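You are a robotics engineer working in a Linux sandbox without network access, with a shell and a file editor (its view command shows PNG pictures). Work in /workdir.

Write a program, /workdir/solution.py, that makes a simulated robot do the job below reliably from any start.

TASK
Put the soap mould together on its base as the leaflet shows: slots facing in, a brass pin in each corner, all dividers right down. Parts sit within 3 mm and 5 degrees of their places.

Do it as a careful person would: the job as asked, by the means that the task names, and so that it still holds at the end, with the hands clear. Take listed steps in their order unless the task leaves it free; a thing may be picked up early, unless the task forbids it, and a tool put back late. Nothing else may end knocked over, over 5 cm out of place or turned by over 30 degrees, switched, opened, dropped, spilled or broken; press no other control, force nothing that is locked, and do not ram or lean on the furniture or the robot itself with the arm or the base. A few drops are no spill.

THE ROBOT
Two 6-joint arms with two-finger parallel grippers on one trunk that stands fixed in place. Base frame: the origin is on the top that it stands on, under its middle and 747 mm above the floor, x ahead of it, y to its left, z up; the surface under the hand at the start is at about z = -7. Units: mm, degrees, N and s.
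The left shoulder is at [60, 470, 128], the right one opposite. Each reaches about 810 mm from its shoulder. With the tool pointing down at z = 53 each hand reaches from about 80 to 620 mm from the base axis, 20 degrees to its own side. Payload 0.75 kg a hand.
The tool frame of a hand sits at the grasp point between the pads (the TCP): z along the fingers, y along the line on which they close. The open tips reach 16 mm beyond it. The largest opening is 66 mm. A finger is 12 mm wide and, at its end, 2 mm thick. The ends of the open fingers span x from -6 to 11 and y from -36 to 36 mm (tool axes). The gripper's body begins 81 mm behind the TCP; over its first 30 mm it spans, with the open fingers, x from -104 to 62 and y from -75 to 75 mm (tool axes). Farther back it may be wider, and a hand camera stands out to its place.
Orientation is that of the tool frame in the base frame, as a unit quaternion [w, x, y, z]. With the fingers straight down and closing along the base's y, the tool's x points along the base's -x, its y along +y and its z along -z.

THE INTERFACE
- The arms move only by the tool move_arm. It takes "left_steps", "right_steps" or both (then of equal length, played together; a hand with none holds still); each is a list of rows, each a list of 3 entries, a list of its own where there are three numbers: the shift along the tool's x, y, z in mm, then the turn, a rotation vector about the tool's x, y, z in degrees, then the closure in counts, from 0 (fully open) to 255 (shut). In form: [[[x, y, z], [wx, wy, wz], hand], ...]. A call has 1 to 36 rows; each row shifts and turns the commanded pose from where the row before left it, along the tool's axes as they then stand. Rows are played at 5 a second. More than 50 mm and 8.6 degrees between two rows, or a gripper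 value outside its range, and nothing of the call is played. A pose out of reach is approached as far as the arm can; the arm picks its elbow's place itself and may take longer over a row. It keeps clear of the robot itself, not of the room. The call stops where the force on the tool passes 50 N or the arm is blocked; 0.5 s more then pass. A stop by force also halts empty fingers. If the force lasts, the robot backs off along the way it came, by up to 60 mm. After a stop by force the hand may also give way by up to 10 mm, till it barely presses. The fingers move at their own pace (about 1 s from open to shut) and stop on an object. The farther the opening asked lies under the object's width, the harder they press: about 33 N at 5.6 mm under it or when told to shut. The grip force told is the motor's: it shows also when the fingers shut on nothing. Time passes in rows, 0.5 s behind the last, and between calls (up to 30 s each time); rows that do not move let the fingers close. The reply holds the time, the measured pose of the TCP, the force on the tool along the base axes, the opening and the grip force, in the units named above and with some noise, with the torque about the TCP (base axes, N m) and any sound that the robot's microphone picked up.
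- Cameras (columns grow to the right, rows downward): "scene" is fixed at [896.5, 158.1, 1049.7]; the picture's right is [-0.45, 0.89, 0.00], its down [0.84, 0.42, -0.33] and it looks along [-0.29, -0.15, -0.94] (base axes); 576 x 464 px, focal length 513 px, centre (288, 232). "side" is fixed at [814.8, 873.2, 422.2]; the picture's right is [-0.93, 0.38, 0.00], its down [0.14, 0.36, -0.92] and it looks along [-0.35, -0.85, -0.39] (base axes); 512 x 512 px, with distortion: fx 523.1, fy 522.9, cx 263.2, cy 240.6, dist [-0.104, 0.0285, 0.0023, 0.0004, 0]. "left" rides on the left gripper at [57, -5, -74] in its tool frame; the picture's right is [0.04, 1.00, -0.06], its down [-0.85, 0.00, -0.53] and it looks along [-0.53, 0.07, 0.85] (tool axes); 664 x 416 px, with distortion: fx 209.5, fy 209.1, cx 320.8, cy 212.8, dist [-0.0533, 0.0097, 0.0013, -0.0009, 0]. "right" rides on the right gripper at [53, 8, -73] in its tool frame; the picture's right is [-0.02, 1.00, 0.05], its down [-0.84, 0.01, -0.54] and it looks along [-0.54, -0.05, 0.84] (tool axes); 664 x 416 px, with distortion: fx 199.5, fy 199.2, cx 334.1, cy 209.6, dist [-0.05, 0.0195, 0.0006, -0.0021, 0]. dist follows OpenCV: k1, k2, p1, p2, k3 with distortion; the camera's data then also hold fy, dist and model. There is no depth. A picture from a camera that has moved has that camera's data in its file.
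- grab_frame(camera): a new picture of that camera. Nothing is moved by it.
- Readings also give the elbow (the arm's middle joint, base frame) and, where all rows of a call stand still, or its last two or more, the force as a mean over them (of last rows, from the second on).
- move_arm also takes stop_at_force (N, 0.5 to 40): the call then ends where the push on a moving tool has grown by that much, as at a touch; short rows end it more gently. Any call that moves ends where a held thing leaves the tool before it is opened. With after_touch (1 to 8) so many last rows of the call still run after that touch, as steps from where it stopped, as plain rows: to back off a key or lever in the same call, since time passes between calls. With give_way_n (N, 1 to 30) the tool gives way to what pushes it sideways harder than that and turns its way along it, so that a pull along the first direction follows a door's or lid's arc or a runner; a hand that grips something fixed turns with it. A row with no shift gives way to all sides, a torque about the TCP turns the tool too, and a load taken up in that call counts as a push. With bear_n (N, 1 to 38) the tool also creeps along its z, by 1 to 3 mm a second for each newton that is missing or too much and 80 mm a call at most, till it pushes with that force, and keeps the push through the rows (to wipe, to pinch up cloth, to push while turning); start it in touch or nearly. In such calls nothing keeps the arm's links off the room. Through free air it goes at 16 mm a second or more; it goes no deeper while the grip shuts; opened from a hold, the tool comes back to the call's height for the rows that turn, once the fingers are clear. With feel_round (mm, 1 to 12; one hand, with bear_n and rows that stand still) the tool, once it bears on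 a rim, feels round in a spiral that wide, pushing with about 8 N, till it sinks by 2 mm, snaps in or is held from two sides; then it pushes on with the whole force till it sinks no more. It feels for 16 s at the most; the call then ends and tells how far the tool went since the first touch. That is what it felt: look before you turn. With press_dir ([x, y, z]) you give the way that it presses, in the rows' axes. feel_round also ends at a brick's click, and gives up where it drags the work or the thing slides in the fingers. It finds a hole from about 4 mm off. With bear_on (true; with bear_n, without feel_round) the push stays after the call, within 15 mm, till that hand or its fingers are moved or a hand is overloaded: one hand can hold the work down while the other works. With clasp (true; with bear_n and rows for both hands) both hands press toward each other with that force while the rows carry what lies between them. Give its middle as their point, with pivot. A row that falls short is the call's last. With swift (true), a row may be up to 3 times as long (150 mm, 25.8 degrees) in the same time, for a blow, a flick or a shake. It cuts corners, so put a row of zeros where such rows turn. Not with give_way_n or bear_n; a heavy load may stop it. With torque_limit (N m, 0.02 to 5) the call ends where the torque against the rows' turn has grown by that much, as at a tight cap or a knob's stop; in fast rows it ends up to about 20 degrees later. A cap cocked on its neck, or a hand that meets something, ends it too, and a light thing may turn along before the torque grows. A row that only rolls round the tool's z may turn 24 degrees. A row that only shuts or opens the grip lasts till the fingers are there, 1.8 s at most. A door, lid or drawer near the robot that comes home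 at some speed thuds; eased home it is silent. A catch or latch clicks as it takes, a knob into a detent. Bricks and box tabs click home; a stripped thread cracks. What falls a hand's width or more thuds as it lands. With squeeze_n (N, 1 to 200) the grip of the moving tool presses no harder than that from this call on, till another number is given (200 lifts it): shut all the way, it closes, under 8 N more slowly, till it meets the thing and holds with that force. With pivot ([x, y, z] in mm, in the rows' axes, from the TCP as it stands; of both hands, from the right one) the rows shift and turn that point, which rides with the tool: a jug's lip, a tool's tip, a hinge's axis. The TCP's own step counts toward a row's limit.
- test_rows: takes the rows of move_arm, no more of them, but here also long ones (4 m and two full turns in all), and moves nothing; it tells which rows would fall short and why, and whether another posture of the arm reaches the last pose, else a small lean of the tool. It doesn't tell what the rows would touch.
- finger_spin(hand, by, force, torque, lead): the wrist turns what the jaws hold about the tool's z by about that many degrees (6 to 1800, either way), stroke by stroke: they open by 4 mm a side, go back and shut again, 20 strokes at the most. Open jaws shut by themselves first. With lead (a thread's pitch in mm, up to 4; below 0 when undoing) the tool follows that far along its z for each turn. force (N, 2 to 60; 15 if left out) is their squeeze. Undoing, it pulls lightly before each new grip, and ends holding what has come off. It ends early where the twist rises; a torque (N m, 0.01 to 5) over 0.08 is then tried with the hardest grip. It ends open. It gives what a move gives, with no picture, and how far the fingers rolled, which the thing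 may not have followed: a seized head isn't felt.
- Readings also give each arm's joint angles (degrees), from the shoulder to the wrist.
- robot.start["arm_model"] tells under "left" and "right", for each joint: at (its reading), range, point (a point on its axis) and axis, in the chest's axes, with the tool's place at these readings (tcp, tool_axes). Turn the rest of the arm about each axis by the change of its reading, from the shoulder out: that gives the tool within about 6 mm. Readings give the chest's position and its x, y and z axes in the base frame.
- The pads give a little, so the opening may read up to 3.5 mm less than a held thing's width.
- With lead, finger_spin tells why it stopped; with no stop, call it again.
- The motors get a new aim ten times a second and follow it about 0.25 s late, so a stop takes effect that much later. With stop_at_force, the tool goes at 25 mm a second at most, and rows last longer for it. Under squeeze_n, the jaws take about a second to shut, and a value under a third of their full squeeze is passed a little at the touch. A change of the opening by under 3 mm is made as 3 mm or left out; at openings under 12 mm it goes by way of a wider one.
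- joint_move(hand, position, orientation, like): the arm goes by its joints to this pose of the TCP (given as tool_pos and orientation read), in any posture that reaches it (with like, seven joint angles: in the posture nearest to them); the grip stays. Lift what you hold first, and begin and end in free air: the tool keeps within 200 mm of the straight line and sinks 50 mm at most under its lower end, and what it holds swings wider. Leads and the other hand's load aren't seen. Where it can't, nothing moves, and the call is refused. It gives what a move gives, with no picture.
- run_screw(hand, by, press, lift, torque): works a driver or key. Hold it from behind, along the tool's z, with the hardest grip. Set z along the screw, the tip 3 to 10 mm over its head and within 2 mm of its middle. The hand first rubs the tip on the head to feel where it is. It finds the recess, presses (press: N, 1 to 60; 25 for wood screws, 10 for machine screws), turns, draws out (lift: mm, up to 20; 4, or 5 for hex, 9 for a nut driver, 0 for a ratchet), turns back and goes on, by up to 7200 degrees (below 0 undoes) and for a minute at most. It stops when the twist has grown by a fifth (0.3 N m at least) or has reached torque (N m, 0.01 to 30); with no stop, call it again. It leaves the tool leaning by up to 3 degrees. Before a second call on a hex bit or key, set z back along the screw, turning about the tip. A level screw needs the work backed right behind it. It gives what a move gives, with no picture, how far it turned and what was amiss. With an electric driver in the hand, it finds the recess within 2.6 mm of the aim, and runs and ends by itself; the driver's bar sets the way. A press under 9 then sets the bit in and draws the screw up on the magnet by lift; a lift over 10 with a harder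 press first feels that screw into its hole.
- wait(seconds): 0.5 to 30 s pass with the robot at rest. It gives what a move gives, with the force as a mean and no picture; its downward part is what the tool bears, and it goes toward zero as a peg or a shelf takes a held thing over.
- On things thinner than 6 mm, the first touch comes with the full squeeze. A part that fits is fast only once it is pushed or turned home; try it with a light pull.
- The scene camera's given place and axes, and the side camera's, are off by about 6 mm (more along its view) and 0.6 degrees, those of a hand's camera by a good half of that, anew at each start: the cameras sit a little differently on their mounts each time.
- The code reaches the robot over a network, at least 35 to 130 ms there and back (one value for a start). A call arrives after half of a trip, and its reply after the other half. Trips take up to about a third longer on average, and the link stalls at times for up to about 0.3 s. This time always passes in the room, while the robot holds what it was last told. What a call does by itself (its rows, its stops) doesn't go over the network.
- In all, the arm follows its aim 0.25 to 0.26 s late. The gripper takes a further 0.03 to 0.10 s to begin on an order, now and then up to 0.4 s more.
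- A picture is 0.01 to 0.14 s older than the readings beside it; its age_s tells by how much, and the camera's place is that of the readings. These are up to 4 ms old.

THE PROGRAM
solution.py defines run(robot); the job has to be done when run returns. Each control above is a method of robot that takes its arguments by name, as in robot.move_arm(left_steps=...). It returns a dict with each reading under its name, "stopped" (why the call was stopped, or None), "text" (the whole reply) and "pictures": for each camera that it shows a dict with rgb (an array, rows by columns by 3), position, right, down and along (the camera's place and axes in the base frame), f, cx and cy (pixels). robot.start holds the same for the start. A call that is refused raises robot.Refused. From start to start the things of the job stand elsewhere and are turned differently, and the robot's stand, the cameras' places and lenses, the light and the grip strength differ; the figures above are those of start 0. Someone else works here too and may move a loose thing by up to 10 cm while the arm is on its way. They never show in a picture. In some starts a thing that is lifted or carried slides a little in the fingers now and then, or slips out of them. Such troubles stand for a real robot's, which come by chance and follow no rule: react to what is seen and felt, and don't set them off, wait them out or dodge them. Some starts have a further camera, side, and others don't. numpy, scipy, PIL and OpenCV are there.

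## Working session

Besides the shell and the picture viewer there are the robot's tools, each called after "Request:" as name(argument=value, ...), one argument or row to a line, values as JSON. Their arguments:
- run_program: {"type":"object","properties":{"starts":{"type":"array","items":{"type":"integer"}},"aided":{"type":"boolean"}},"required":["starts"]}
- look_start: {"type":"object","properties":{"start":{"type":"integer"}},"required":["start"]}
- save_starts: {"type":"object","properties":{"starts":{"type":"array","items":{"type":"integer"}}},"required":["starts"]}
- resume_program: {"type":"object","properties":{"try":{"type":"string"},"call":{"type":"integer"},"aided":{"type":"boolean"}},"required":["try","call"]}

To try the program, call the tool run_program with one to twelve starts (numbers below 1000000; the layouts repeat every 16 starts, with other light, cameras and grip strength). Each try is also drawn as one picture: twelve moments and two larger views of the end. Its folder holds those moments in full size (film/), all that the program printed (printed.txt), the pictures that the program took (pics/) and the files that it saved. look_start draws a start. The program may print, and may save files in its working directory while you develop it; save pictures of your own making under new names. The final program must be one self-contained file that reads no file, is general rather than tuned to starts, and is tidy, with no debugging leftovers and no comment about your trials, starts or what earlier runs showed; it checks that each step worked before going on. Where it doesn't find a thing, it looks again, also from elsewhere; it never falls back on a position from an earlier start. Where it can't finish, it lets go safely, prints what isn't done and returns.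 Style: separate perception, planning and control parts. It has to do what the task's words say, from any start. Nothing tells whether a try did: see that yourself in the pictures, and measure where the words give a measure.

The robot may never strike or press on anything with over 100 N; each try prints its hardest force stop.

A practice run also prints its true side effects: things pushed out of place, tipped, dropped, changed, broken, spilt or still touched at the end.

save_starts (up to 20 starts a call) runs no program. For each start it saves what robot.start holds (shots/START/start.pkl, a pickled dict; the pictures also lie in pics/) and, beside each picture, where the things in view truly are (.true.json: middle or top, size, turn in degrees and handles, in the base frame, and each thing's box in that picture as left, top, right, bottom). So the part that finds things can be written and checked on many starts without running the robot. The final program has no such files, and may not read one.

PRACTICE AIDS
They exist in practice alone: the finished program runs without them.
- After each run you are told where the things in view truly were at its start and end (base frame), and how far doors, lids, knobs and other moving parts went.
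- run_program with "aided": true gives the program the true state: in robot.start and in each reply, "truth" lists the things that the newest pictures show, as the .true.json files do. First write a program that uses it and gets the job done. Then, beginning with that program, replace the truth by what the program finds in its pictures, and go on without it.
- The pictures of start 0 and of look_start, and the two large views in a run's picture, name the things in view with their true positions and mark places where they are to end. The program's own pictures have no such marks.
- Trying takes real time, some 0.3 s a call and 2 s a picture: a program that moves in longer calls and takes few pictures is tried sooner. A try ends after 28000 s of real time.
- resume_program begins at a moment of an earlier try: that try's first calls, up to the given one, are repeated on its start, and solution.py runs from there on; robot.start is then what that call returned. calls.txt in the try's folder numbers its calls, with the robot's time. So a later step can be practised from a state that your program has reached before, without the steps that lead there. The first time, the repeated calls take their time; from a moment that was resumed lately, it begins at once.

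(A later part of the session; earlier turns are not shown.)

```bash
cd /workdir; cat src/g_planning2.py
```

```text
# ======================================================================================================
# Planning: which hand takes which part how, and where it changes hands
# ======================================================================================================

HANDOVER_COST, DETOUR_COST = 1.6, 2.5
BACK_OFF = 60.0
SLACK = dict.fromkeys(SLABS, 14.0) | {PIN: 8.0}


def pinch(x, z, lean, flip, shallow=0.0):
    """The tool's pose in a part's frame, with the pads on its two faces at x and z."""
    return shift(x, 0, z) @ turn('y', lean) @ turn('z', flip) @ POINTING_DOWN @ move(-PAD - shallow * UP)


def symmetries(kind):
    return turn('z', np.arange(0, 360, 10) if kind == PIN else [0, 180] if kind in DIVIDERS else [0])


def opening_for(width, slack):
    return np.minimum(width + slack, FULL_OPENING)


def backed_off(grasps, distance=BACK_OFF):
    """Grasp poses drawn back from the part, along the fingers and somewhat more across the part."""
    return move(-distance * unit(grasps[..., :3, 2] * (0.5, 1, 1))) @ grasps


@dataclass
class Grasps:
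    """Ways to hold a part: tool poses in its frame, widths, costs, and extra costs for seating it so."""

    poses: np.ndarray
    widths: np.ndarray
    costs: np.ndarray
    seating: np.ndarray

    def __getitem__(self, index):
        return Grasps(self.poses[index], self.widths[index], self.costs[index], self.seating[index])

    def clash(self, other):
        """For each pair of grasps, the cost of two hands having them at once."""
        mine, theirs = (apply(g.poses, HAND_BALLS[:, :3]).astype(np.float32) for g in (self, other))
        room = np.array([gap((hand, HAND_BALLS[:, 3]), (theirs, HAND_BALLS[:, 3])) for hand in mine])
        return np.where(room < 14, np.inf, np.clip(1 - room / 40, 0, 1))


def grasp_families(kind, scale):
    """Groups of grasps: poses, the width, the cost and the cost of seating."""
    def sweep(low, high, step=10):
        leans = np.arange(low, high + 1, step)
        return combinations(np.unique(np.r_[leans, -leans]), (0, 180))

    if kind == PIN:
        lean, flip = sweep(0, 120)
        blind = (lean * np.where(flip, -1, 1) > 10) & (np.abs(lean) < 55)
        for shallow in (0, 3):
            yield (pinch(0, HEAD_MIDDLE * scale, lean, flip, shallow), 2 * HEAD_RADIUS * scale, 0.2 * shallow,
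                   (lean / 70) ** 2 + 0.4 * blind)
            for z in (14, 28, 42):
                yield pinch(0, z * scale, *sweep(60, 165, 15), shallow + 0.5), 5.6 * scale, 0.2 + 0.1 * shallow, np.inf
        return
    _, half, top = np.multiply(SLABS[kind], scale)
    spots = {LONG_WALL: [(0, 31, 0), (45, 31, 0.6)], SHORT_WALL: [(13, 31, 0), (42, 31, 0.5)],
             LONG_DIVIDER: [(0, 29, 0), (45, 29, 0.4), (88, 29, 1.3)],
             CROSS_DIVIDER: [(0, 48, 0), (38, 31, 0.6)]}[kind]
    lean, flip = sweep(0, 60)
    for x, z, cost in sorted({(k * x * scale, z * scale, cost) for x, z, cost in spots for k in (1, -1)}):
        yield pinch(x, z, lean, flip), 2 * half, cost, (lean / 70) ** 2
        for roll in (90, -90):
            edgewise = pinch(x, 0, *sweep(0, 30, 30), shallow=max(0, 7 - half))
            yield shift(z=top / 2) @ turn('x', roll) @ edgewise, top, 1 + cost, np.inf


def all_grasps(kind, world):
    """The grasps in which the hand touches the part with its pads alone."""
    rows = [(poses, *(np.broadcast_to(value, len(poses)) for value in rest))
            for poses, *rest in grasp_families(kind, world.scale)]
    grasps = Grasps(*(np.concatenate(column) for column in zip(*rows)))
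    room = np.array([[world.shapes[kind].distance(apply(pose, points)).min() for points in hand_points(round(w + 5))]
                     for pose, w in zip(grasps.poses, grasps.widths)])
    return grasps[(room > (1, 8)).all(1)]


def approach_costs(arm, tools, widths, slack, terrain, lift):
    """The cost of coming straight down to each of these tool poses, with the fingers so much wider."""
    costs = reach(arm, tools, lift, terrain) + np.where(tools[..., 2, 2] < -0.25, 0, np.inf)
    for width in np.unique(widths):
        chosen = np.isfinite(costs) & (widths == width)
        crowding = partial(terrain.crowding, width=width, opening=opening_for(width, slack))
        costs[chosen] += in_batches(crowding, tools[chosen], 200)
    return costs


class Transfers:
    """The ways in which one kind of part can get from where it lies into its seats."""

    def __init__(self, kind, world, arms):
        self.kind, self.world, self.arms = kind, world, arms
        self.grasps, self.turns = all_grasps(kind, world), symmetries(kind)
        self.lift, self.overshoot = ENTRY[kind] * world.scale + 14, shift(z=-6 * (kind in DIVIDERS))
        x, z, yaw, pitch, roll = combinations((390, 450), (170, 220), np.arange(0, 360, 20),
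                                              (-70, -35, 0, 35, 70), (-90, -45, 0, 45, 90))
        self.meetings = (shift(x, 0, world.table + z) @ turn('z', yaw) @ turn('y', pitch) @ turn('x', roll)
                         @ move(-world.shapes[kind].centre))
        self.meeting_costs = z / 1000 + (kind != PIN) * ((pitch / 100) ** 2 + (roll / 150) ** 2)
        self.skyline = Terrain(world.table + 95, world.of_kind(LEAFLET))
        self.offers = [self.offer_costs(arm, self.grasps) for arm in arms]
        chances = np.exp(-10 * self.offers[0]).T @ np.exp(-10 * self.offers[1])
        with np.errstate(divide='ignore'):
            passing = HANDOVER_COST + self.grasps.clash(self.grasps) - np.minimum(np.log(chances) / 10, 0)
        self.passing = [passing, passing.T]

    def offer_costs(self, arm, grasps):
        """For each meeting place and grasp, the cost of a hand being there and backing off."""
        def at(meetings):
            near, far = (arm.linkage.joints(meetings[:, None] @ g) for g in (grasps.poses, backed_off(grasps.poses)))
            costs = strain(near) + strain(far) + np.where(np.abs(near - far).max(-1) < 30, 0, np.inf)
            easy = np.isfinite(costs)
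            centres, radii = balls(arm, near[easy])
            costs[easy] += np.where(self.skyline.headroom(centres - np.outer(radii, UP), 45) > 10, 0, np.inf)
            return costs

        return in_batches(at, self.meetings, 100) + self.meeting_costs[:, None] / 2

    def pick_costs(self, arm, part, terrain):
        """For each of the part's symmetries and each grasp, the cost of picking it up."""
        tools = part.pose @ self.turns[:, None] @ self.grasps.poses
        slant = angle_between(tools[..., :3, 2], -UP)
        askew = np.abs(90 - angle_between(tools[..., :3, 1], UP))
        costs = approach_costs(arm, tools, self.grasps.widths, SLACK[self.kind], terrain, 35)
        return costs + self.grasps.costs + (slant / 80) ** 2 + (askew / 35) ** 2

    def seat_costs(self, arm, grasps, seats, terrain):
        """For each seat, symmetry and grasp, the cost of putting the part in."""
        tools = self.overshoot @ np.array([seat.pose for seat in seats])[:, None, None] @ self.turns[:, None] @ grasps.poses
        able = np.isfinite(grasps.seating)
        costs = np.full(tools.shape[:3], np.inf)
        costs[..., able] = approach_costs(arm, tools[:, :, able], grasps.widths[able], 8, terrain, self.lift)
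        return 1.5 * costs + grasps.seating

    def to_go(self, final):
        """For each hand and grasp, the least cost up to the end, by way of up to three handovers."""
        costs = final
        for _ in range(3):
            costs = [np.minimum(final[k], (self.passing[k] + self.grasps.costs + costs[1 - k]).min(1)) for k in (0, 1)]
        return costs

    def to_hold(self, part, terrain):
        """For each hand and grasp, the least cost of coming to hold a part so."""
        picked = costs = [self.pick_costs(arm, part, terrain).min(0) for arm in self.arms]
        for _ in range(2):
            costs = [np.minimum(picked[k], (self.passing[k] + costs[1 - k]).min(1) + self.grasps.costs) for k in (0, 1)]
        return costs

    def remaining(self, seats):
        terrain = surroundings(self.world, *self.world.loose(self.kind), *[seat.occupant for seat in seats])
        return self.to_go([self.seat_costs(arm, self.grasps, seats, terrain).min((0, 1)) for arm in self.arms]), terrain

    def laying_costs(self):
        """For each grasp, the cost of leaving the part on the table."""
        if self.kind != PIN:
            return np.minimum(self.grasps.seating, 3)
        slant = np.abs(angle_between(self.grasps.poses[:, :3, 2], UP) - 90)
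        return np.where(slant < 45, (slant / 45) ** 2, np.inf)

    def best_pick(self, parts, seats, obstacles=None):
        """The cheapest way to pick up one of these parts for one of these seats, or for putting it down again."""
        onward = self.remaining(seats)[0] if seats else [self.laying_costs()] * 2
        options = []
        for part in parts:
            terrain = Terrain(self.world.table, [body for body in obstacles or self.world.bodies if body is not part])
            for arm, rest in zip(self.arms, onward):
                costs = self.pick_costs(arm, part, terrain) + rest
                for failed in part.failed_picks:
                    tools = part.pose @ self.turns[:, None] @ self.grasps.poses
                    costs += 1.5 * np.exp(-length((tools - failed)[..., :3, :] / (0.5, 0.5, 0.5, 10)).sum(-1) / 2)
                k, g = np.unravel_index(costs.argmin(), costs.shape)
                options.append(Pick(costs[k, g], arm, part, self.turns[k], self.grasps[g]))
        return min(options, key=lambda option: option.cost)

    def next_move(self, arm, seats):
        """What to do with the part in a hand: seat it, or pass it to the other hand."""
        other = 1 - self.arms.index(arm)
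        held = replace(arm.grasp, poses=inverse(arm.load.local))[None]
        onward, terrain = self.remaining(seats)
        direct = self.seat_costs(arm, held, seats, terrain)[..., 0]
        passing = (self.offer_costs(arm, held) + self.offers[other] + held.clash(self.grasps)
                   + HANDOVER_COST + self.grasps.costs + onward[other])
        for index in np.argsort(passing, axis=None)[:60]:
            m, g = np.unravel_index(index, passing.shape)
            if passing[m, g] >= direct.min():
                break
            taker, grasp = self.arms[other], self.grasps[g]
            giving = arm.linkage.joints(self.meetings[m] @ held.poses[0])
            taking = taker.linkage.joints(self.meetings[m] @ grasp.poses)
            waiting = self.meetings[m] @ backed_off(grasp.poses)
            if (gap(balls(arm, giving), balls(taker, taking)) > 13
                    and route(taker, waiting, terrain, loaded_balls(arm, giving))[1] > 15):
                return Handover(arm, taker, self.meetings[m], grasp)
        s, k = np.unravel_index(direct.argmin(), direct.shape)
        return Seating(arm, seats[s], self.turns[k]) if np.isfinite(direct[s, k]) else None


Pick = namedtuple('Pick', 'cost arm part turn grasp')
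Handover = namedtuple('Handover', 'giver taker meeting grasp')
Seating = namedtuple('Seating', 'arm seat turn')


def next_pick(world, transfers, kind):
    """The pick that does most for a kind of part: of one for its seat or a better place, or of what is in its way."""
    parts, seats = world.loose(kind), world.free_seats(kind)
    plan = transfers[kind].best_pick(parts, seats)
    if plan.cost < DETOUR_COST:
        return plan
    options = [(plan.cost, plan)]
    for part in [part for part in parts if part.moves < 2]:
        plan = transfers[kind].best_pick([part], [])
        options.append((plan.cost + DETOUR_COST + HANDOVER_COST + 3 * (kind != PIN), plan))
    slabs = [slab for slab in world.loose(*SLABS) if slab.kind != kind and slab.moves < 2]
    unhindered = transfers[kind].best_pick(parts, seats, [body for body in world.bodies if body not in slabs])
    for slab in slabs:
        distance = slab.shape.distance(apply(inverse(slab.pose), [unhindered.part.centre]))[0]
        if distance < 130:
            plan = transfers[slab.kind].best_pick([slab], [])
            options.append((unhindered.cost + DETOUR_COST + plan.cost / 10 + distance / 30, plan))
    return min(options, key=lambda option: option[0])[1]


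def walled_in(world, base_pose):
    """The obstacles that will be there once the walls stand on the base in this pose."""
    return world.of_kind(WALL_BOARD, PIN_BOARD, LEAFLET) + [Node(BASE, base_pose, world.base.shape)] + [
        Node(seat.kind, base_pose @ seat.local, world.shapes[seat.kind]) for seat in world.seats if seat.kind in WALLS]


def early_pick(world, transfer, base_pose):
    """The pick of a pin that the walls would put out of reach, if there is one."""
    for pin in [pin for pin in world.loose(PIN) if not pin.moves and not leaning(pin, 1)]:
        now, later = (transfer.best_pick([pin], [], bodies) for bodies in (world.bodies, walled_in(world, base_pose)))
        if now.cost + DETOUR_COST < later.cost:
            return now
    return None


def pushing_place(seat, arms):
    """An arm, the seat and the tool's pose on the part, for pressing it down near its higher end; or None."""
    part, world = seat.occupant, seat.world
    half, _, top = SLABS.get(seat.kind, (0, 0, PIN_TOP))
    higher = np.sign(part.pose[2, 0]) * min(half, 45)
    lean, bearing, roll = combinations((0, 12, 24, 36, 48), np.arange(0, 360, 20), (90, 270))
    touches = (shift(higher * world.scale, 0, top * world.scale) @ turn('z', bearing) @ turn('y', lean)
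               @ turn('z', roll - bearing) @ POINTING_DOWN @ shift(-PAD[0], 0, -FINGERTIP))
    terrain = surroundings(world, part)
    costs = [approach_costs(arm, part.pose @ touches, 0 * lean, 0, terrain, 35) + lean / 30 for arm in arms]
    a, k = np.unravel_index(np.argmin(costs), np.shape(costs))
    return (arms[a], seat, touches[k]) if np.isfinite(costs[a][k]) else None


def resting_poses(kind, scale):
    """How a part can be left on a level face at the origin, the best way first."""
    if kind == PIN:
        return [shift(-PIN_TOP / 2 * scale, 0, 2.4 * scale) @ turn('y', 83) @ turn('z', np.arange(0, 360, 30))]
    upright, flat = postures(kind, scale)
    return [upright.poses, flat.poses[0] @ turn('z', [0, 180])]


def free_spot(arm, world, transfer):
    """A clear place on the table, between the things and the robot, for leaving the held part on; or None."""
    part, shoulders = arm.load, [each.linkage.shoulder for each in transfer.arms]
    obstacles = [body for body in world.of_kind(*SEATS) if body is not part] + walled_in(world, world.base.pose)
    terrain = Terrain(world.table, obstacles)
    x, y, yaw = combinations(np.arange(220, 700, 20), np.arange(-650, 650, 20), np.arange(0, 360, 30))
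    spots = shift(x, y, world.table) @ turn('z', yaw)
    feet = apply(spots, np.outer(np.linspace(-0.5, 0.5, 9), (np.max(part.shape.high - part.shape.low), 0, 0)) + UP)
    known = np.vstack([apply(body.pose, body.shape.corners) for body in world.stands] + shoulders)
    planes = ConvexHull(known[:, :2]).equations
    outside = (feet[..., :2] @ planes[:, :2].T + planes[:, 2]).max((1, 2))
    from_robot = np.min([length(feet - foot * (1, 1, 0)).min(1) for foot in shoulders + [np.zeros(3)]], 0)
    costs = outside.clip(0) / 60 + sum(0.4 * (terrain.headroom(feet, margin) < 0) for margin in (45, 60))
    for pin in world.loose(PIN):
        costs += np.clip(2 - length(feet - pin.centre).min(1) / 60, 0, 2)
    clear = (outside < 70) & (from_robot > 170) & (terrain.headroom(feet, 32) > 0)
    for rests in resting_poses(part.kind, world.scale):
        poses = (spots[clear, None] @ rests).reshape(-1, 4, 4)
        tools, widths = poses @ inverse(part.local), np.full(len(poses), arm.grasp.widths)
        total = np.repeat(costs[clear], len(rests)) + approach_costs(arm, tools, widths, 14, terrain, 50)
        total += np.abs(tools[:, 2, 1]) + 2 * (terrain.headroom(apply(tools, HAND_BALLS[7:, :3]), 60) < 0)
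        if np.isfinite(total).any():
            good = distinct(np.repeat(spots[clear], len(rests), 0), total.min() + 1 - total, 8, 30)
            choices = [Body(part.kind, pose, part.shape) for pose in poses[good]]
            return transfer.best_pick(choices, world.free_seats(part.kind), obstacles).part.pose
    return None


# ======================================================================================================
# Planning: drawing the base into reach
# ======================================================================================================


class BaseMover:
    """Finds the pose, close to the base's own, in which the seats are easiest to reach, and drags toward it."""

    MOST_TURN, GYRATION, OUT_OF_REACH = 22.0, 120.0, 25.0

    def __init__(self, world, arms, transfers, home):
        self.world, self.arms, self.home = world, arms, home
        self.terrain = surroundings(world, *world.mould, *[arm.load for arm in arms])
        edges = world.base.shape.edge_points[0]
        self.footprint = edges[edges[:, 2] < -25][::3]
        self.options, built = [], world.mould
        for transfer in transfers:
            seats = world.free_seats(transfer.kind)
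            self.options += [self.seat_options(transfer, seat, holding, Terrain(world.table, built))
                             for holding in [self.holding_costs(transfer)] for seat in seats]
            built += [Node(seat.kind, seat.pose, world.shapes[seat.kind]) for seat in seats]
        for self.most_shift in (40.0, 75.0, 120.0):
            self.target = self.best_pose()
            if self.seat_costs(self.target[None]).max(initial=0) < self.OUT_OF_REACH:
                break

    def holding_costs(self, transfer):
        parts = self.world.loose(transfer.kind)
        costs = [transfer.to_hold(part, surroundings(self.world, *parts)) for part in parts]
        return np.min(costs + [np.full((2, len(transfer.grasps.poses)), 6)], 0)

    @staticmethod
    def seat_options(transfer, seat, holding, terrain):
        """The tool poses, in the base's frame, that fill a seat, their costs for each arm, and the lift."""
        able = np.isfinite(transfer.grasps.seating)
        grasps, turns = transfer.grasps[able], transfer.turns[::3 if seat.kind == PIN else 1]
        tools = seat.local @ turns[:, None] @ grasps.poses
        crowding = terrain.crowding(transfer.overshoot @ seat.world.base.pose @ tools, grasps.widths[0], grasps.widths[0] + 8)
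        costs = 1.5 * crowding + grasps.seating + holding[:, None, able]
        return tools[np.isfinite(crowding)], costs[:, np.isfinite(crowding)], transfer.lift

    def seat_costs(self, poses):
        """For each free seat and each pose of the base, the cost of filling the seat."""
        return np.reshape([[(1.5 * reach(arm, poses[:, None] @ tools, lift, self.terrain) + cost).min(
            1, initial=self.OUT_OF_REACH) for arm, cost in zip(self.arms, costs)]
            for tools, costs, lift in self.options], (-1, 2, len(poses))).min(1)

    def costs(self, poses):
        return in_batches(lambda batch: self.seat_costs(batch).sum(0), poses, 40)

    def distance(self, poses, pose):
        turned = np.radians(wrap(heading(poses) - heading(pose)))
        return np.hypot(length((poses - pose)[..., :2, 3]), self.GYRATION * turned)

    def excess(self, poses):
        """How much of the allowed shift or turn is used up."""
        return np.maximum(length((poses - self.home)[..., :2, 3]) / self.most_shift,
                          np.abs(wrap(heading(poses) - heading(self.home))) / self.MOST_TURN)

    def clear(self, poses, margin):
        return in_batches(lambda batch: self.terrain.headroom(apply(batch, self.footprint), margin) > 0, poses, 200)

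    def best_pose(self):
        steps = np.linspace(-0.97, 0.97, 9)
        x, y, yaw = combinations(steps * self.most_shift, steps * self.most_shift, steps * self.MOST_TURN)
        poses = shift(x, y) @ self.home @ turn('z', yaw)
        poses = poses[(self.excess(poses) <= 1) & (x <= 10) & (self.clear(poses, 8) | (self.excess(poses) < 0.01))]
        nearness = np.exp(-(self.distance(poses[:, None], poses) / 11) ** 2)
        return poses[(nearness @ self.costs(poses) / nearness.sum(1) + self.distance(poses, self.home) / 60).argmin()]

    def good_enough(self):
        now, best = self.costs(np.array([self.world.base.pose, self.target]))
        return self.excess(self.world.base.pose) < 1.13 and now < best + 2.5

    def drags(self, grasps, pulls):
        """The poses that the base runs through when a point of it is pulled along a straight line."""
        poses = [np.broadcast_to(self.world.base.pose, grasps.shape)]
        for _ in range(5):
            lever = np.cross(UP, (poses[-1] @ grasps - poses[-1])[:, :3, 3])
            swing = np.sum(lever * pulls / 5, 1) / (self.GYRATION ** 2 + length(lever) ** 2)
            poses.append(move(pulls / 5 - lever * swing[:, None]) @ poses[-1] @ turn('z', np.degrees(swing)))
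        return np.stack(poses[1:], 1)

    def next_drag(self):
        """The arm, its grasp on the rim and the base's poses for the drag that comes closest to the target."""
        base, scale = self.world.base.pose, self.world.scale
        side, along, lean, flip = combinations(range(4), np.linspace(-1, 1, 9), (-35, -20, 0, 20, 35), (0, 180))
        grasps = (turn('z', 90 * side) @ shift(0, np.where(side % 2, 135.5, 88.5) * scale)
                  @ pinch(along * np.where(side % 2, 66, 115) * scale, 7 + np.abs(lean) / 25, lean, flip))
        best, least = None, self.distance(base, self.target) - 2
        terrain = surroundings(self.world, self.world.base, *[arm.load for arm in self.arms])
        for arm in [arm for arm in self.arms if not arm.load]:
            costs = 8 * approach_costs(arm, base @ grasps, np.full(len(grasps), 11), 11, terrain, 30)
            g, x, y = combinations(np.flatnonzero(np.isfinite(costs)), *[np.arange(-15, 16, 7.5)] * 2)
            paths = self.drags(grasps[g], (self.target @ grasps[g] - base @ grasps[g])[:, :3, 3] * (1, 1, 0)
                               + np.c_[x, y, 0 * x])
            ends = paths[:, -1]
            costs = (costs[g] + np.abs(lean[g]) / 12 + 8 * reach(arm, ends @ grasps[g], 30, self.terrain)
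                     + self.distance(ends, self.target) + 60 * np.maximum(self.excess(ends) - 1, 0)
                     + 3 * np.sum(~self.clear(paths, 2), 1))
            if costs.min(initial=np.inf) < least:
                least, best = costs.min(), (arm, grasps[g[costs.argmin()]], paths[costs.argmin()])
        return best
```

```bash
cd /workdir; cat src/e_finding.py; cat dev/trace_body.py; cat build.py ed.py
```

```text
# ======================================================================================================
# Perception: finding things of unknown place
# ======================================================================================================

WORKSPACE = np.array([(60.0, -760.0), (860.0, 760.0)])
TONE_SPREAD = {WOOD: (0.35, 0.25, 0.35), WHITE: (0.35, 0.22, 0.22), BLUE: (0.55, 0.35, 0.3)}


@dataclass
class Posture:
    """How a kind of thing may rest: its poses over a level spot, and the plain face that then shows."""

    kind: str
    poses: np.ndarray
    face: np.ndarray
    material: int

    def probes(self):
        """Points just inside the face's edges, points just outside, and the edge that each is on."""
        inside, outside = [], []
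        for a, b, c in zip(self.face, np.roll(self.face, -1, 0), np.roll(self.face, -2, 0)):
            count = int(np.clip(length(b - a) / 14, 2, 12))
            points = a + np.outer(np.arange(count) + 0.5, b - a) / count
            points = points[np.abs(points[:, 0]) > (26 if self.kind == CROSS_DIVIDER else -1)]
            inside.append(points + unit(c - b) * min(4, length(c - b) / 2))
            outside.append(points - unit(c - b) * 4)
        return np.vstack(inside + outside), np.repeat(np.arange(4), [len(points) for points in inside])


def postures(kind, scale):
    """The usual posture of a kind first, then the one it falls into."""
    def rectangle(x, y, z):
        return np.array([(-x, -y, z), (x, -y, z), (x, y, z), (-x, y, z)]) * scale

    both_ways = turn('z', [0, 180])
    if kind in THICKNESS:
        x, y, z, material = {BASE: (112.5, 65.5, LINER_TOP, WHITE), WALL_BOARD: (135, 115, 0, BLUE),
                             PIN_BOARD: (125, 95, 0, BLUE)}[kind]
        poses = shift(z=THICKNESS[kind] * scale) @ both_ways[:1 + (kind == PIN_BOARD)]
        return [Posture(kind, poses, rectangle(x, y, z + THICKNESS[kind]), material)]
    x, y, z = SLABS[kind]
    material = WOOD if kind in WALLS else WHITE
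    flat = shift(z=y * scale) @ both_ways @ turn('x', 90) @ shift(z=-z / 2 * scale)
    return [Posture(kind, both_ways[:1], rectangle(x, y, z), material),
            Posture(kind, flat, rectangle(x, z / 2, 2 * y), material)]


class Scan:
    """A picture together with what the known bodies hide and explain in it."""

    def __init__(self, view, bodies):
        self.view = view
        grid = np.mgrid[1:view.size[1]:3, 1:view.size[0]:3][::-1].transpose(1, 2, 0)
        depth, _, material, _ = cast(bodies, view.eye, view.rays(grid.reshape(-1, 2)))
        self.depth, material = (cv2.resize(np.float32(a).reshape(grid.shape[:2]), view.size.tolist(),
                                           interpolation=cv2.INTER_NEAREST) for a in (depth.clip(0, 9e3), material))
        near_wood, near_pin = (cv2.dilate(np.float32(material == m), np.ones((7, 7))) for m in (WOOD, BRASS))
        self.yellow = (palette_in(view, bodies)[TABLE, 0, 2] - view.tone[..., 2] - 0.25 * near_wood) * (1 - near_pin)

    def at(self, image, points):
        """An image's values at these points, and what this picture's word counts for there."""
        pixels, distance = self.view.project(points), length(points - self.view.eye)
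        shown = self.view.sees(pixels) & (lookup(self.depth, pixels) > distance - 6)
        return lookup(image, pixels), shown * np.minimum(1, 1.3 * self.view.focal[0] / distance) ** 2


def looks_like(tones, material):
    return np.exp(-((((tones - tone(PALETTE[material, 0])) / TONE_SPREAD[material]) ** 2).sum(-1) / 4) ** 2)


def face_merit(scans, posture, spots):
    """For each spot, how much the pictures look like the face's colour within an edge all round."""
    probes, edge = posture.probes()
    points = apply(spots, probes)
    total, seen = np.zeros((2, len(spots), len(edge)))
    for scan in scans:
        (inside, outside), (weight, _) = (np.split(a, 2, 1) for a in scan.at(scan.view.tone, points))
        step = length(inside - outside) if posture.material != WHITE else (inside - outside)[..., 0]
        total += weight * looks_like(inside, posture.material) * np.clip(step / 0.25, 0, 1) ** 2
        seen += weight
    merit = total / np.maximum(seen, 0.15)
    weakest = np.minimum(merit[:, edge == 0].mean(1), merit[:, edge == 2].mean(1))
    overall = total.sum(1) / np.maximum(seen, 0.15).sum(1)
    return (overall + weakest) / 2 if posture.kind in SLABS else overall


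def face_edges(scan, posture, level):
    """The straight edges, laid on a level, that have the face's colour on their left."""
    ends = scan.view.on_level(scan.view.segments, level).reshape(-1, 2, 3)
    ends = ends[((ends[..., :2] > WORKSPACE[0]) & (ends[..., :2] < WORKSPACE[1])).all((1, 2))]
    ends = np.vstack([ends, ends[:, ::-1]])
    tones, weight = scan.at(scan.view.tone, ends.mean(1) + 2.5 * np.cross(UP, unit(ends[:, 1] - ends[:, 0])))
    worth = looks_like(tones, posture.material) * np.sqrt(weight) * np.minimum(length(ends[:, 1] - ends[:, 0]), 50)
    return ends[np.argsort(-worth)[:min(100, np.sum(worth > 8))]]


def face_spots(scans, posture, level, count):
    """The likeliest spots for a face, grown from the straight edges in the pictures."""
    rng = np.random.default_rng(0)
    ends = np.vstack([face_edges(scan, posture, level + posture.face[0, 2]) for scan in scans])
    x, y, _ = (ends[:, 1] - ends[:, 0]).T
    spots = []
    for k in range(1 if posture.kind in SLABS else 2):
        for share in (0, 0.5, 1):
            anchor = posture.face[k] + share * (posture.face[k + 1] - posture.face[k])
            spots.append(move(ends[:, 0] + share * (ends[:, 1] - ends[:, 0]))
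                         @ turn('z', np.degrees(np.arctan2(y, x)) - 90 * k) @ move(-anchor))
    spots = np.concatenate(spots)
    if not len(spots):
        return []
    spots = spots[distinct(spots, face_merit(scans, posture, spots), 5 * count + 10, 8)]
    for spread in ((30, 2, 1.5), (12, 3, 1.5), (5, 1.2, 0.8), (2, 0.6, 0.4)):
        x, y, yaw = (rng.normal(size=(50, 3)) * spread * (rng.random((50, 3)) < 0.6) * (np.arange(50) > 0)[:, None]).T
        trials = spots[:, None] @ shift(x, y) @ turn('z', yaw)
        merit = face_merit(scans, posture, trials.reshape(-1, 4, 4)).reshape(len(spots), -1)
        spots = trials[np.arange(len(spots)), merit.argmax(1)]
    return [(merit[k].max(), spots[k]) for k in distinct(spots, merit.max(1), count, 12)]


def distinct(spots, merit, count, gap):
    """The indices of the best spots that do not lie on one another."""
    merit, chosen = merit.copy(), []
    while len(chosen) < count and merit.max() >= 0:
        chosen.append(merit.argmax())
        relative = inverse(spots[chosen[-1]]) @ spots
        near = (np.abs(relative[:, :2, 3]) < (4 * gap, gap)).all(1)
        merit[near & (np.abs(wrap(heading(relative), 180)) < gap)] = -1
    return chosen


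def rough_scale(views, table):
    """The size of the parts, going by the base's white liner."""
    scales, scans = np.arange(0.9, 1.11, 0.025), [Scan(view, []) for view in views]
    merits = [sum(merit for merit, _ in face_spots(scans, postures(BASE, k)[0], table, 1)) for k in scales]
    return scales[np.argmax(merits)]


def leaflet_pose(scan, table):
    """The likeliest pose for the leaflet and its merit, going by the two rows of four drawings on it."""
    rng = np.random.default_rng(0)
    x, y = combinations(np.arange(4) * 100 - 157, (65, 198))
    inked, blank = [(-25, 0), (25, 0), (0, -16), (0, 14)], [(-28, -44), (0, -50), (28, -50), (-22, 50)]
    probes = np.c_[x, y][:, None] + (inked + blank)
    probes = apply(turn('x', LEAFLET_SLOPE), np.c_[probes.reshape(-1, 2), np.zeros(64)])
    ink = cv2.blur(cv2.morphologyEx(scan.view.tone[..., 0], cv2.MORPH_OPEN, np.ones((5, 5))), (5, 5))

    def drawn(poses):
        light, weight = (a.reshape(-1, 8, 2, 4) for a in scan.at(ink, apply(poses, probes)))
        darker = np.median(light[:, :, 1], (1, 2))[:, None, None, None] - light
        likely = np.stack([np.clip(darker[:, :, 0] / 0.25, 0, 1), np.exp(-(darker[:, :, 1] / 0.15) ** 2)], 2)
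        return np.where(weight > 0, likely, 0.55).mean(3).prod(2).mean(1)

    x, y, yaw = combinations(np.arange(100, 500, 10), np.arange(-550, 550, 16), np.arange(30, 150, 6))
    trials = shift(x, y, table) @ turn('z', yaw)
    for spread in (8, 4, 2, 0):
        merit = in_batches(drawn, trials, 2000)
        best = trials[np.argsort(-merit)[:40]]
        x, y, yaw = rng.normal(size=(3, 2000)) * spread
        trials = np.repeat(best, 50, 0) @ shift(x, y) @ turn('z', yaw / 3)
    return merit.max(), best[0]


def pin_poses(scans, world, count):
    """The likeliest poses for pins: a yellow blob in all pictures, with a yellow streak from it."""
    grid = np.stack(np.meshgrid(*(np.arange(a, b, 4.0) for a, b in WORKSPACE.T), [0.0], indexing='ij'), -1)[:, :, 0]
    levels = world.table + world.scale * np.array([9, 21, 33, 45, 57, 69, 78, 87])
    total, seen = np.zeros((2, len(levels)) + grid.shape[:2], np.float32)
    for scan, (k, level) in itertools.product(scans, enumerate(levels)):
        yellow, weight = scan.at(scan.yellow, grid + level * UP)
        core = cv2.morphologyEx(yellow.clip(0), cv2.MORPH_OPEN, np.ones((3, 3)))
        blob = cv2.blur(cv2.morphologyEx(core, cv2.MORPH_TOPHAT, np.ones((9, 9))), (3, 3))
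        total[k] += weight * np.tanh(blob / 0.35) ** 2
        seen[k] += weight
    merit, poses = total / (seen + 0.4), []
    for _ in range(count):
        k, i, j = np.unravel_index(merit.argmax(), merit.shape)
        merit[max(k - 2, 0):k + 3, max(i - 4, 0):i + 5, max(j - 4, 0):j + 5] = 0
        poses.append(pin_near(scans, world, grid[i, j] + levels[k] * UP))
    return poses


def pin_near(scans, world, head):
    """The merit and the pose of the likeliest pin with its head near a point."""
    rng = np.random.default_rng(0)
    heads, axes = np.tile(head, (600, 1)), unit(rng.normal(size=(600, 3)))
    behind = np.array([-4, 0, 4, 14, 22, 30, 38, 46, 56]) * world.scale
    across = np.where(behind < 5, [[-14], [-5], [5], [14]], [[-7], [-0.5], [0.5], [7]]) * world.scale
    for spread in (4.0, 3.0, 3.0, 2.0, 1.0, 0.5):
        line = heads[:, None] - behind[:, None] * axes[:, None]
        total, seen = np.zeros((2,) + line.shape[:2])
        for scan in scans:
            side = unit(np.cross(axes, heads - scan.view.eye))
            yellow, weight = scan.at(scan.yellow, line[:, None] + across[..., None] * side[:, None, None])
            ridge = yellow[:, 1:3].min(1) - np.maximum(yellow[:, ::3].max(1), -0.4 * (behind > 5))
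            total += weight[:, 1:3].min(1) * np.tanh(np.maximum(ridge, 0) / 0.3) ** 2
            seen += weight[:, 1:3].min(1)
        merit = ((total + 0.08) / (seen + 0.3)).mean(1) * (line[:, -1, 2] > world.table - 2)
        best = np.repeat(np.argsort(-merit * (heads[:, 2] > world.table + 5))[:15], 20)
        jitter = rng.normal(size=(2, 300, 3)) * spread * (np.arange(300) > 0)[:, None]
        heads, axes = heads[best] + jitter[0], unit(axes[best] + jitter[1] / 35)
    return merit.max(), [move(heads[0]) @ align(UP, axes[0]) @ shift(z=-HEAD_MIDDLE * world.scale)]


def exposure(view, points, bodies):
    """The share of these points that a camera has in free sight."""
    depth = cast(bodies, view.eye, unit(points - view.eye))[0]
    return np.mean(view.sees(view.project(points)) & (depth > length(points - view.eye) - 4))


def best_views(views, bodies, body, count):
    """The views that show most of a body."""
    points = apply(body.pose, body.shape.edge_points[0][::12])
    sizes = [exposure(view, points, bodies) * view.focal[0] / length(body.centre - view.eye) for view in views]
    return [views[k] for k in np.argsort(sizes)[::-1][:count] if sizes[k] > 0.05]


def evidence(outlines, body):
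    """How well the pictures bear out a body's edges, from 0 to 1; its weakest stretch counts extra."""
    support = np.concatenate([o.support()[o.of(body)] for o in outlines] + [[]])
    if len(support) < 8:
        return 0.0
    local = apply(inverse(body.pose), np.vstack([o.points[o.of(body)] for o in outlines]))
    stretches = np.array_split(support[np.argsort(local[:, 2 if body.kind == PIN else 0])], 5)
    return 0.6 * support.mean() + 0.4 * min(stretch.mean() for stretch in stretches)


def relocate(draw, freedom, jumps):
    """Fits a body anew from each of several starts, and leaves it where the evidence is clearly best."""
    body = freedom.node
    home = best = body.local
    most = evidence(draw(), body) + 0.1
    for jump in jumps:
        freedom.restart(home @ freedom.offset @ from_twist(jump) @ inverse(freedom.offset))
        search(draw(), freedom)
        outlines = draw()
        refine(outlines, [freedom])
        merit = evidence(outlines, body) * min(1, sum(map(len, outlines)) / 40)
        if merit > most:
            best, most = body.local, merit
    freedom.restart(best)


def leaning(body, spread):
    """The freedom of an upright pin, which stands in a hole and can only lean; None for anything else."""
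    if body.kind == PIN and angle_between(body.pose[:3, 2], UP) < 10:
        return Freedom(body, (0.5, 0.5, 0.4, spread, spread, 0.01), body.pose)
    return None


def examine(views, bodies, body, freedom=None):
    """Fits a body to the pictures and gives the evidence for it."""
    views, bodies = best_views(views, bodies, body, 5), bodies + [body]
    tilt = 0.1 if body.kind in THICKNESS else 5
    spread = (4, 4, 1.5, tilt, tilt if body.kind == PIN else tilt / 5, 2)
    freedom = freedom or leaning(body, 2.5) or Freedom(body, spread)
    for widths in ((3, 2), (1.5, 1.0, 0.8)):
        outlines = [Outline(view, bodies, [body], spacing=2.5) for view in views]
        refine(outlines, [freedom], widths)
    return evidence(outlines, body)


def slot_side(views, bodies, wall):
    """How much more the wall's +y side shows dark slots than its other side does."""
    scale = wall.shape.high[2] / WALL_TOP
    x, k = combinations(SLOTS if wall.kind == LONG_WALL else [0], range(5))
    spots = np.c_[x, np.array([(8.3, 16), (8.3, 24), (8.3, 32), (8.3, 38), (6.2, 46.3)])[k]] * scale
    total, seen = np.zeros((2, 2))
    for view, (side, sign) in itertools.product(views, enumerate((1, -1))):
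        points = apply(wall.pose, spots * (1, sign, 1) + np.outer((-9, 9, -1.5, 0, 1.5), (1, 0, 0))[:, None])
        pixels, sight = view.project(points), (points - view.eye).reshape(-1, 3)
        free = (cast(bodies, view.eye, unit(sight))[0] > length(sight) - 0.3).reshape(5, -1)
        weight = (free & view.sees(pixels)).all(0) * np.minimum(length(pixels[1] - pixels[0]) / 18, 1) ** 2
        light = lookup(view.tone, pixels)[..., 0]
        total[side] += weight @ np.tanh((light[:2].min(0) - light[2:].min(0)) / 0.25).clip(0)
        seen[side] += weight.sum()
    return -np.diff((total + 0.3) / (seen + 1))[0]


def plausible(body, world):
    """Whether a body rests on something, and not where another one or the table is known to be."""
    points = apply(body.pose, body.shape.edge_points[0][::5])
    nearest = lowest = points[:, 2].min() - world.table
    for other in world.bodies:
        gaps = other.shape.distance(apply(inverse(other.pose), points))
        same_sort = (other.kind in THICKNESS) == (body.kind in THICKNESS)
        if np.mean(gaps < -4) > (0.5 if body.kind == PIN else 0.1) or (same_sort and np.mean(gaps < 2.5) > 0.3):
            return False
        nearest = min(nearest, gaps.min())
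    return lowest > -7 and nearest < 9


def find(kind, count, views, world, fallen=False):
    """Up to so many further things of a kind, which are added to the world."""
    scans = [Scan(view, world.bodies) for view in views]
    if kind == PIN:
        holes = [board.pose @ move(spot * world.scale) for board in world.of_kind(PIN_BOARD) for spot in PIN_STOCK]
        holes += [seat.pose for seat in world.free_seats(PIN) if seat.tries]
        guesses = [(1, [pose]) for pose in holes] + pin_poses(scans, world, 14)
    else:
        posture = postures(kind, world.scale)[fallen]
        levels = [0] if kind in THICKNESS else [0, THICKNESS[PIN_BOARD], THICKNESS[BASE] + LINER_TOP]
        guesses = [(merit, spot @ posture.poses) for level in levels
                   for merit, spot in face_spots(scans, posture, world.table + level * world.scale, 12)]
    found, failures, needed = [], 0, 0.25 if kind in THICKNESS else 0.33 if kind in WALLS else 0.42
    for merit, poses in sorted(guesses, key=lambda guess: -guess[0]):
        if len(found) == count or failures > 12 or merit < 0.12:
            break
        rivals = [Node(kind, pose, world.shapes[kind]) for pose in poses]
        rivals = [rival for rival in rivals if plausible(rival, world)]
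        if rivals:
            scores = [examine(views, world.bodies, rival) for rival in rivals]
            body = rivals[int(np.argmax(scores))]
            if max(scores) > needed and plausible(body, world):
                backward = kind in WALLS and slot_side(views, world.bodies + [body], body) < 0
                found.append(world.add(kind, body.pose @ turn('z', 180 * backward)))
            else:
                failures += 1
    return found
# dev tracing: wraps the program's classes; writes log.txt, overlays oNNN.jpg and snapshots sNNN.pkl
import pickle,time,traceback,functools
np.set_printoptions(precision=1,suppress=True,linewidth=250,floatmode='fixed')
_S=dict(n=0,calls=0,clock=0,truth=None,job=None,seat=None,depth=0,outl=None); _LOG=open('log.txt','w')
def _f(v): return '['+' '.join(f'{x:.1f}' for x in np.ravel(v))+']'
def _log(*a): print(f"{_S['calls']:4d} {_S['clock']:5.0f}"+' '*_S['depth'],*[_f(x) if isinstance(x,(np.ndarray,tuple)) else f'{x:.2f}' if isinstance(x,(float,np.floating)) else x for x in a],file=_LOG,flush=True)
def _draw(o,sc=2):
    v=o.view; im=cv2.resize(v.rgb[...,::-1].astype(np.uint8),None,fx=sc,fy=sc,interpolation=cv2.INTER_CUBIC)
    if len(o):
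        sp=o.support(); px,_=o.update()
        for p,s in zip(px,sp): cv2.circle(im,tuple(((p+.5)*sc*16-8).astype(int).tolist()),16,(0,255,0) if s>.5 else (255,0,255),-1,cv2.LINE_AA,4)
    return im
class _Robot:
    def __init__(s,r): s.r=r; s.start=r.start; s.Refused=r.Refused
    def __getattr__(s,name):
        if name.startswith('__'): raise AttributeError(name)
        def call(**k):
            r=getattr(s.r,name)(**k); _S['calls']+=1; _S['clock']=r.get('clock',_S['clock'])
            if r.get('truth'): _S['truth']=r['truth']
            if name=='grab_frame': _S.setdefault('pics',[]).append(r['pictures'][k['camera']])
            else:
                odd=[l for l in r['text'].split('\n') if any(w in l.lower() for w in('sound','heard','thud','click','stopped','short'))]
                if odd: _log('!!',' | '.join(odd)[:300])
            return r
        return call
class _P(pickle.Pickler):
    def persistent_id(s,o):
        if isinstance(o,_Robot): return 'robot'
        if isinstance(o,Transfers): return 'transfers'
        if isinstance(o,Shape): return 'shape'
    def reducer_override(s,o):
        if isinstance(o,type) and globals().get(o.__name__) is o and o.__name__ in('Node','Body','Arm','World','Seat','Eyes','Hands','Job','Linkage','Grasps','Freedom'): return eval,(f"__import__('sys')._classes['{o.__name__}']",)
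        return NotImplemented
class _U(pickle.Unpickler):
    def persistent_load(s,i): return _S.get('robot') if i=='robot' else None
def _save(name,obj):
    try: _P(open(name,'wb')).dump(obj)
    except Exception as e: _log('save failed',repr(e))
def _restore(name):
    import sys; sys._classes=globals(); o=_U(open(name,'rb')).load(); job=o[0] if isinstance(o,tuple) else o; job.world.resize(job.world.scale)
    for a in job.arms: a.tool.shape=hand_shape(round(a.width))
    return o
def _short(x):
    if isinstance(x,Arm): return x.side
    if isinstance(x,Seat): _S['seat']=x; return f'seat({x.kind} {x.place[0]:.0f},{x.place[1]:.0f})'
    if isinstance(x,Node): return f'{x.kind}@{_f(x.centre)}'
    if isinstance(x,Grasps): return f'g(pad{_f(apply(x.poses,PAD))} z{_f(x.poses[:3,2])} x{_f(x.poses[:3,0])} w{x.widths:.1f})'
    if isinstance(x,np.ndarray) and x.shape[-2:]==(4,4): x=x.reshape(-1,4,4)[-1]; return f'{_f(x[:3,3])}/{heading(x):.0f}/{angle_between(x[:3,2],UP):.0f}'
    if isinstance(x,np.ndarray): return _f(x)
    if isinstance(x,tuple) and hasattr(x,'cost'): return f'cost {x.cost:.1f}'
    return str(x)[:30] if isinstance(x,(str,int,float)) else ''
def _wrap(cls,name,after=None,before=None):
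    if not hasattr(cls,name): return
    f=getattr(cls,name)
    def g(self,*a,**k):
        if before: before(self,*a)
        _log(name.upper(),*map(_short,a)); _S['depth']+=1
        try: r=f(self,*a,**k)
        except Trouble as e:
            if not hasattr(e,'told'): e.told=1; _log('TROUBLE',e)
            raise
        finally: _S['depth']-=1
        if after: after(self,r,*a)
        return r
    setattr(cls,name,g)
_w0,_o0=Eyes.watch,Eyes.outlines
def _outl(self,*a): _S['outl']=r=_o0(self,*a); return r
def _watch(self,arms,anchors,subject,*a,**k):
    _S['n']+=1; n=_S['n']; _S['pics']=[]; l0=subject.node.local; _save(f's{n:03d}.pkl',(_S['job'],arms,anchors,subject,a,k,_S['calls'])); r=_w0(self,arms,anchors,subject,*a,**k)
    cv2.imwrite(f'o{n:03d}.jpg',np.hstack([_draw(o) for o in _S['outl']])); b=subject.node; s=_S['seat']
    rel=('rel',to_twist(s.relative(b))) if s is not None and s.kind==b.kind and length(s.relative(b)[:2,3])<15 else ()
    _log(f'o{n:03d}',f'ev {r[0]:.2f} {r[1]:.2f} d',to_twist(inverse(subject.offset)@inverse(l0)@b.local@subject.offset),'r',*[round(length((x.tool.pose-x.tool.local)[:3,3])) for x in arms],*rel); return r
Eyes.watch,Eyes.outlines=_watch,_outl
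def _state(job,*a): _log('  known:',' '.join(f"{b.kind[0]}{b.kind.split()[-1][0]}({b.centre[0]:.0f},{b.centre[1]:.0f},{b.centre[2]:.0f};{angle_between(b.pose[:3,2],UP):.0f})" for b in job.world.bodies))
def _sheet(self,r,views):
    _S['n']+=1; ims=[cv2.resize(_draw(Outline(v,self.world.bodies),1),(664,416)) for v in views[:1]+views[1:][-5:]]; ims+=[ims[0]*0]*(6-len(ims))
    cv2.imwrite(f"o{_S['n']:03d}.jpg",np.vstack([np.hstack(ims[:3]),np.hstack(ims[3:])])); _log(f"o{_S['n']:03d} missing",[k for k in SEATS if self.world.missing(k)])
def _fits(ss): return ' '.join(s.kind[0]+s.kind.split()[-1][0]+(_f(s.misfit(s.occupant)) if s.occupant else '-') for s in ss)
def _chk(job,*a): _save(f"job{_S['calls']}.pkl",job)
for _n in('pick','hand_over','insert','put_down','drag_base','push_down','nudge'): _wrap(Hands,_n)
_wrap(Hands,'post_watcher',lambda s,r,w,seat,*a:_log('  dist',[round(length((x.tool.pose@x.mount)[:3,3]-seat.pose[:3,3])) for x in r],'q',w.joints))
_wrap(Job,'survey',_state); _wrap(Job,'take_stock',_state,_chk); _wrap(Job,'fetch',None,_chk); _wrap(Job,'deliver',None,_chk); _wrap(Job,'pick'); _wrap(Job,'repair',None,_chk); _wrap(Job,'inspect',lambda j,r,ss:_log('  fit',_fits(ss)),_chk); _wrap(Eyes,'follow_stands',lambda e,r,v:_log('  moved',*map(_short,r),'ev',*[evidence(e.outlines([v],[b]),b) for b in e.world.stands])); _wrap(Job,'make_ready',lambda j,r:_log('  base',_short(j.world.base.pose)),_chk); _wrap(Eyes,'find_missing',_sheet)
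_wrap(BaseMover,'best_pose',lambda m,r:_log('  home',_short(m.home),'target',_short(r),m.costs(np.array([m.home,r]))))
_wrap(Arm,'take',lambda a,r,p,g:_log('  width',a.width,'inhand',to_twist(p.local@g.poses)))
_p0=Arm.press
def _press(self,f,*a,**k): z=self.tool.pose[:3,3]; _p0(self,f,*a,**k); _log('press',np.min(np.array(f)[:,2]),'moved',self.tool.pose[:3,3]-z)
Arm.press=_press
_wrap(Insertion,'scrape')
for _n in('enter','work_down','press_home'): _wrap(Insertion,_n,lambda s,r,*a:None if r else _log('  failed'),lambda s,*a:_S.update(ins=s))
_s0=Arm.slide
def _slide(self,pose,*a,**k):
    _s0(self,pose,*a,**k); i=_S.get('ins')
    if i is not None and i.part is self.load:
        I=inverse(i.seat.pose); g=to_twist(I@pose@i.part.local); t=to_twist(I@i.part.pose); _log('. aim',g[:3],'err',t-g)
Arm.slide=_slide
_f0=Arm.follow; _J=[]
def _follow(self,path,learning=.35):
    r0,w0,d0=self.reading,self.way,self.drift; _f0(self,path,learning); _J.append((self.side,_S['calls'],learning,len(path),self.load.kind if self.load else '',r0,w0,d0,np.array(path[-1])-self.offsets,self.way,self.command,self.reading))
Arm.follow=_follow
_fm=Eyes.find_missing
def _fm2(self,views):
    pickle.dump([dict(rgb=v.raw,f=v.focal[0],fy=v.focal[1],cx=v.middle[0]+.5,cy=v.middle[1]+.5,dist=v.lens,pose=v.camera.pose,blind=np.packbits(v.blind)) for v in views],open(f"views{_S['calls']}.pkl",'wb')); _save(f"before{_S['calls']}.pkl",_S['job']); _fm(self,views)
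Eyes.find_missing=_fm2
_v0=View.__init__
def _vi(self,p,c): _v0(self,p,c); self.raw=cv2.imencode('.png',np.asarray(p['rgb'],np.uint8))[1]
View.__init__=_vi
MOST_SETBACKS=4
_i0=Job.__init__
def _init(self,robot):
    _S['job']=self
    if not robot.start.get('clock',0): _i0(self,robot)
    else:
        name=open('/workdir/dev/resume.txt').read().strip(); self.__dict__.update(_restore(name).__dict__); self.transfers={k:Transfers(k,self.world,self.arms) for k in SEATS}
        _S['calls']=int(name.split('job')[-1][:-4]); Job.survey=lambda s:None
Job.__init__=_init
_run0=run
def run(robot):
    t=time.process_time(); _S['robot']=_Robot(robot)
    try: _run0(_S['robot'])
    except Exception: _log(traceback.format_exc()); print('CRASH',traceback.format_exc()[-300:])
    w=_S['job'].world; pickle.dump(_J,open('joints.pkl','wb'))
    if w.of_kind(BASE): _log('END cpu',round(time.process_time()-t),_fits(w.seats))
import glob,sys
# build.py [extra files]: concatenates src/*.py (+ dev add-ons) into solution.py; lib.py always holds the plain program
plain='\n'.join(open(f).read() for f in sorted(glob.glob('/workdir/src/*.py')))
open('/workdir/dev/lib.py','w').write(plain)
open('/workdir/solution.py','w').write('\n'.join([plain]+[open(f).read() for f in sys.argv[1:]]))
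def sub(p,*pairs):
    s=open(p).read()
    for a,b in zip(pairs[::2],pairs[1::2]):
        assert s.count(a)==1,(p,a,s.count(a)); s=s.replace(a,b)
    open(p,'w').write(s)
def span(p,a,b,new):
    """replace from the start of a up to (not including) b; b=None: to the end"""
    s=open(p).read(); assert s.count(a)==1,(p,a,s.count(a)); i=s.index(a); j=len(s) if b is None else s.index(b,i+1)
    open(p,'w').write(s[:i]+new+s[j:])
```

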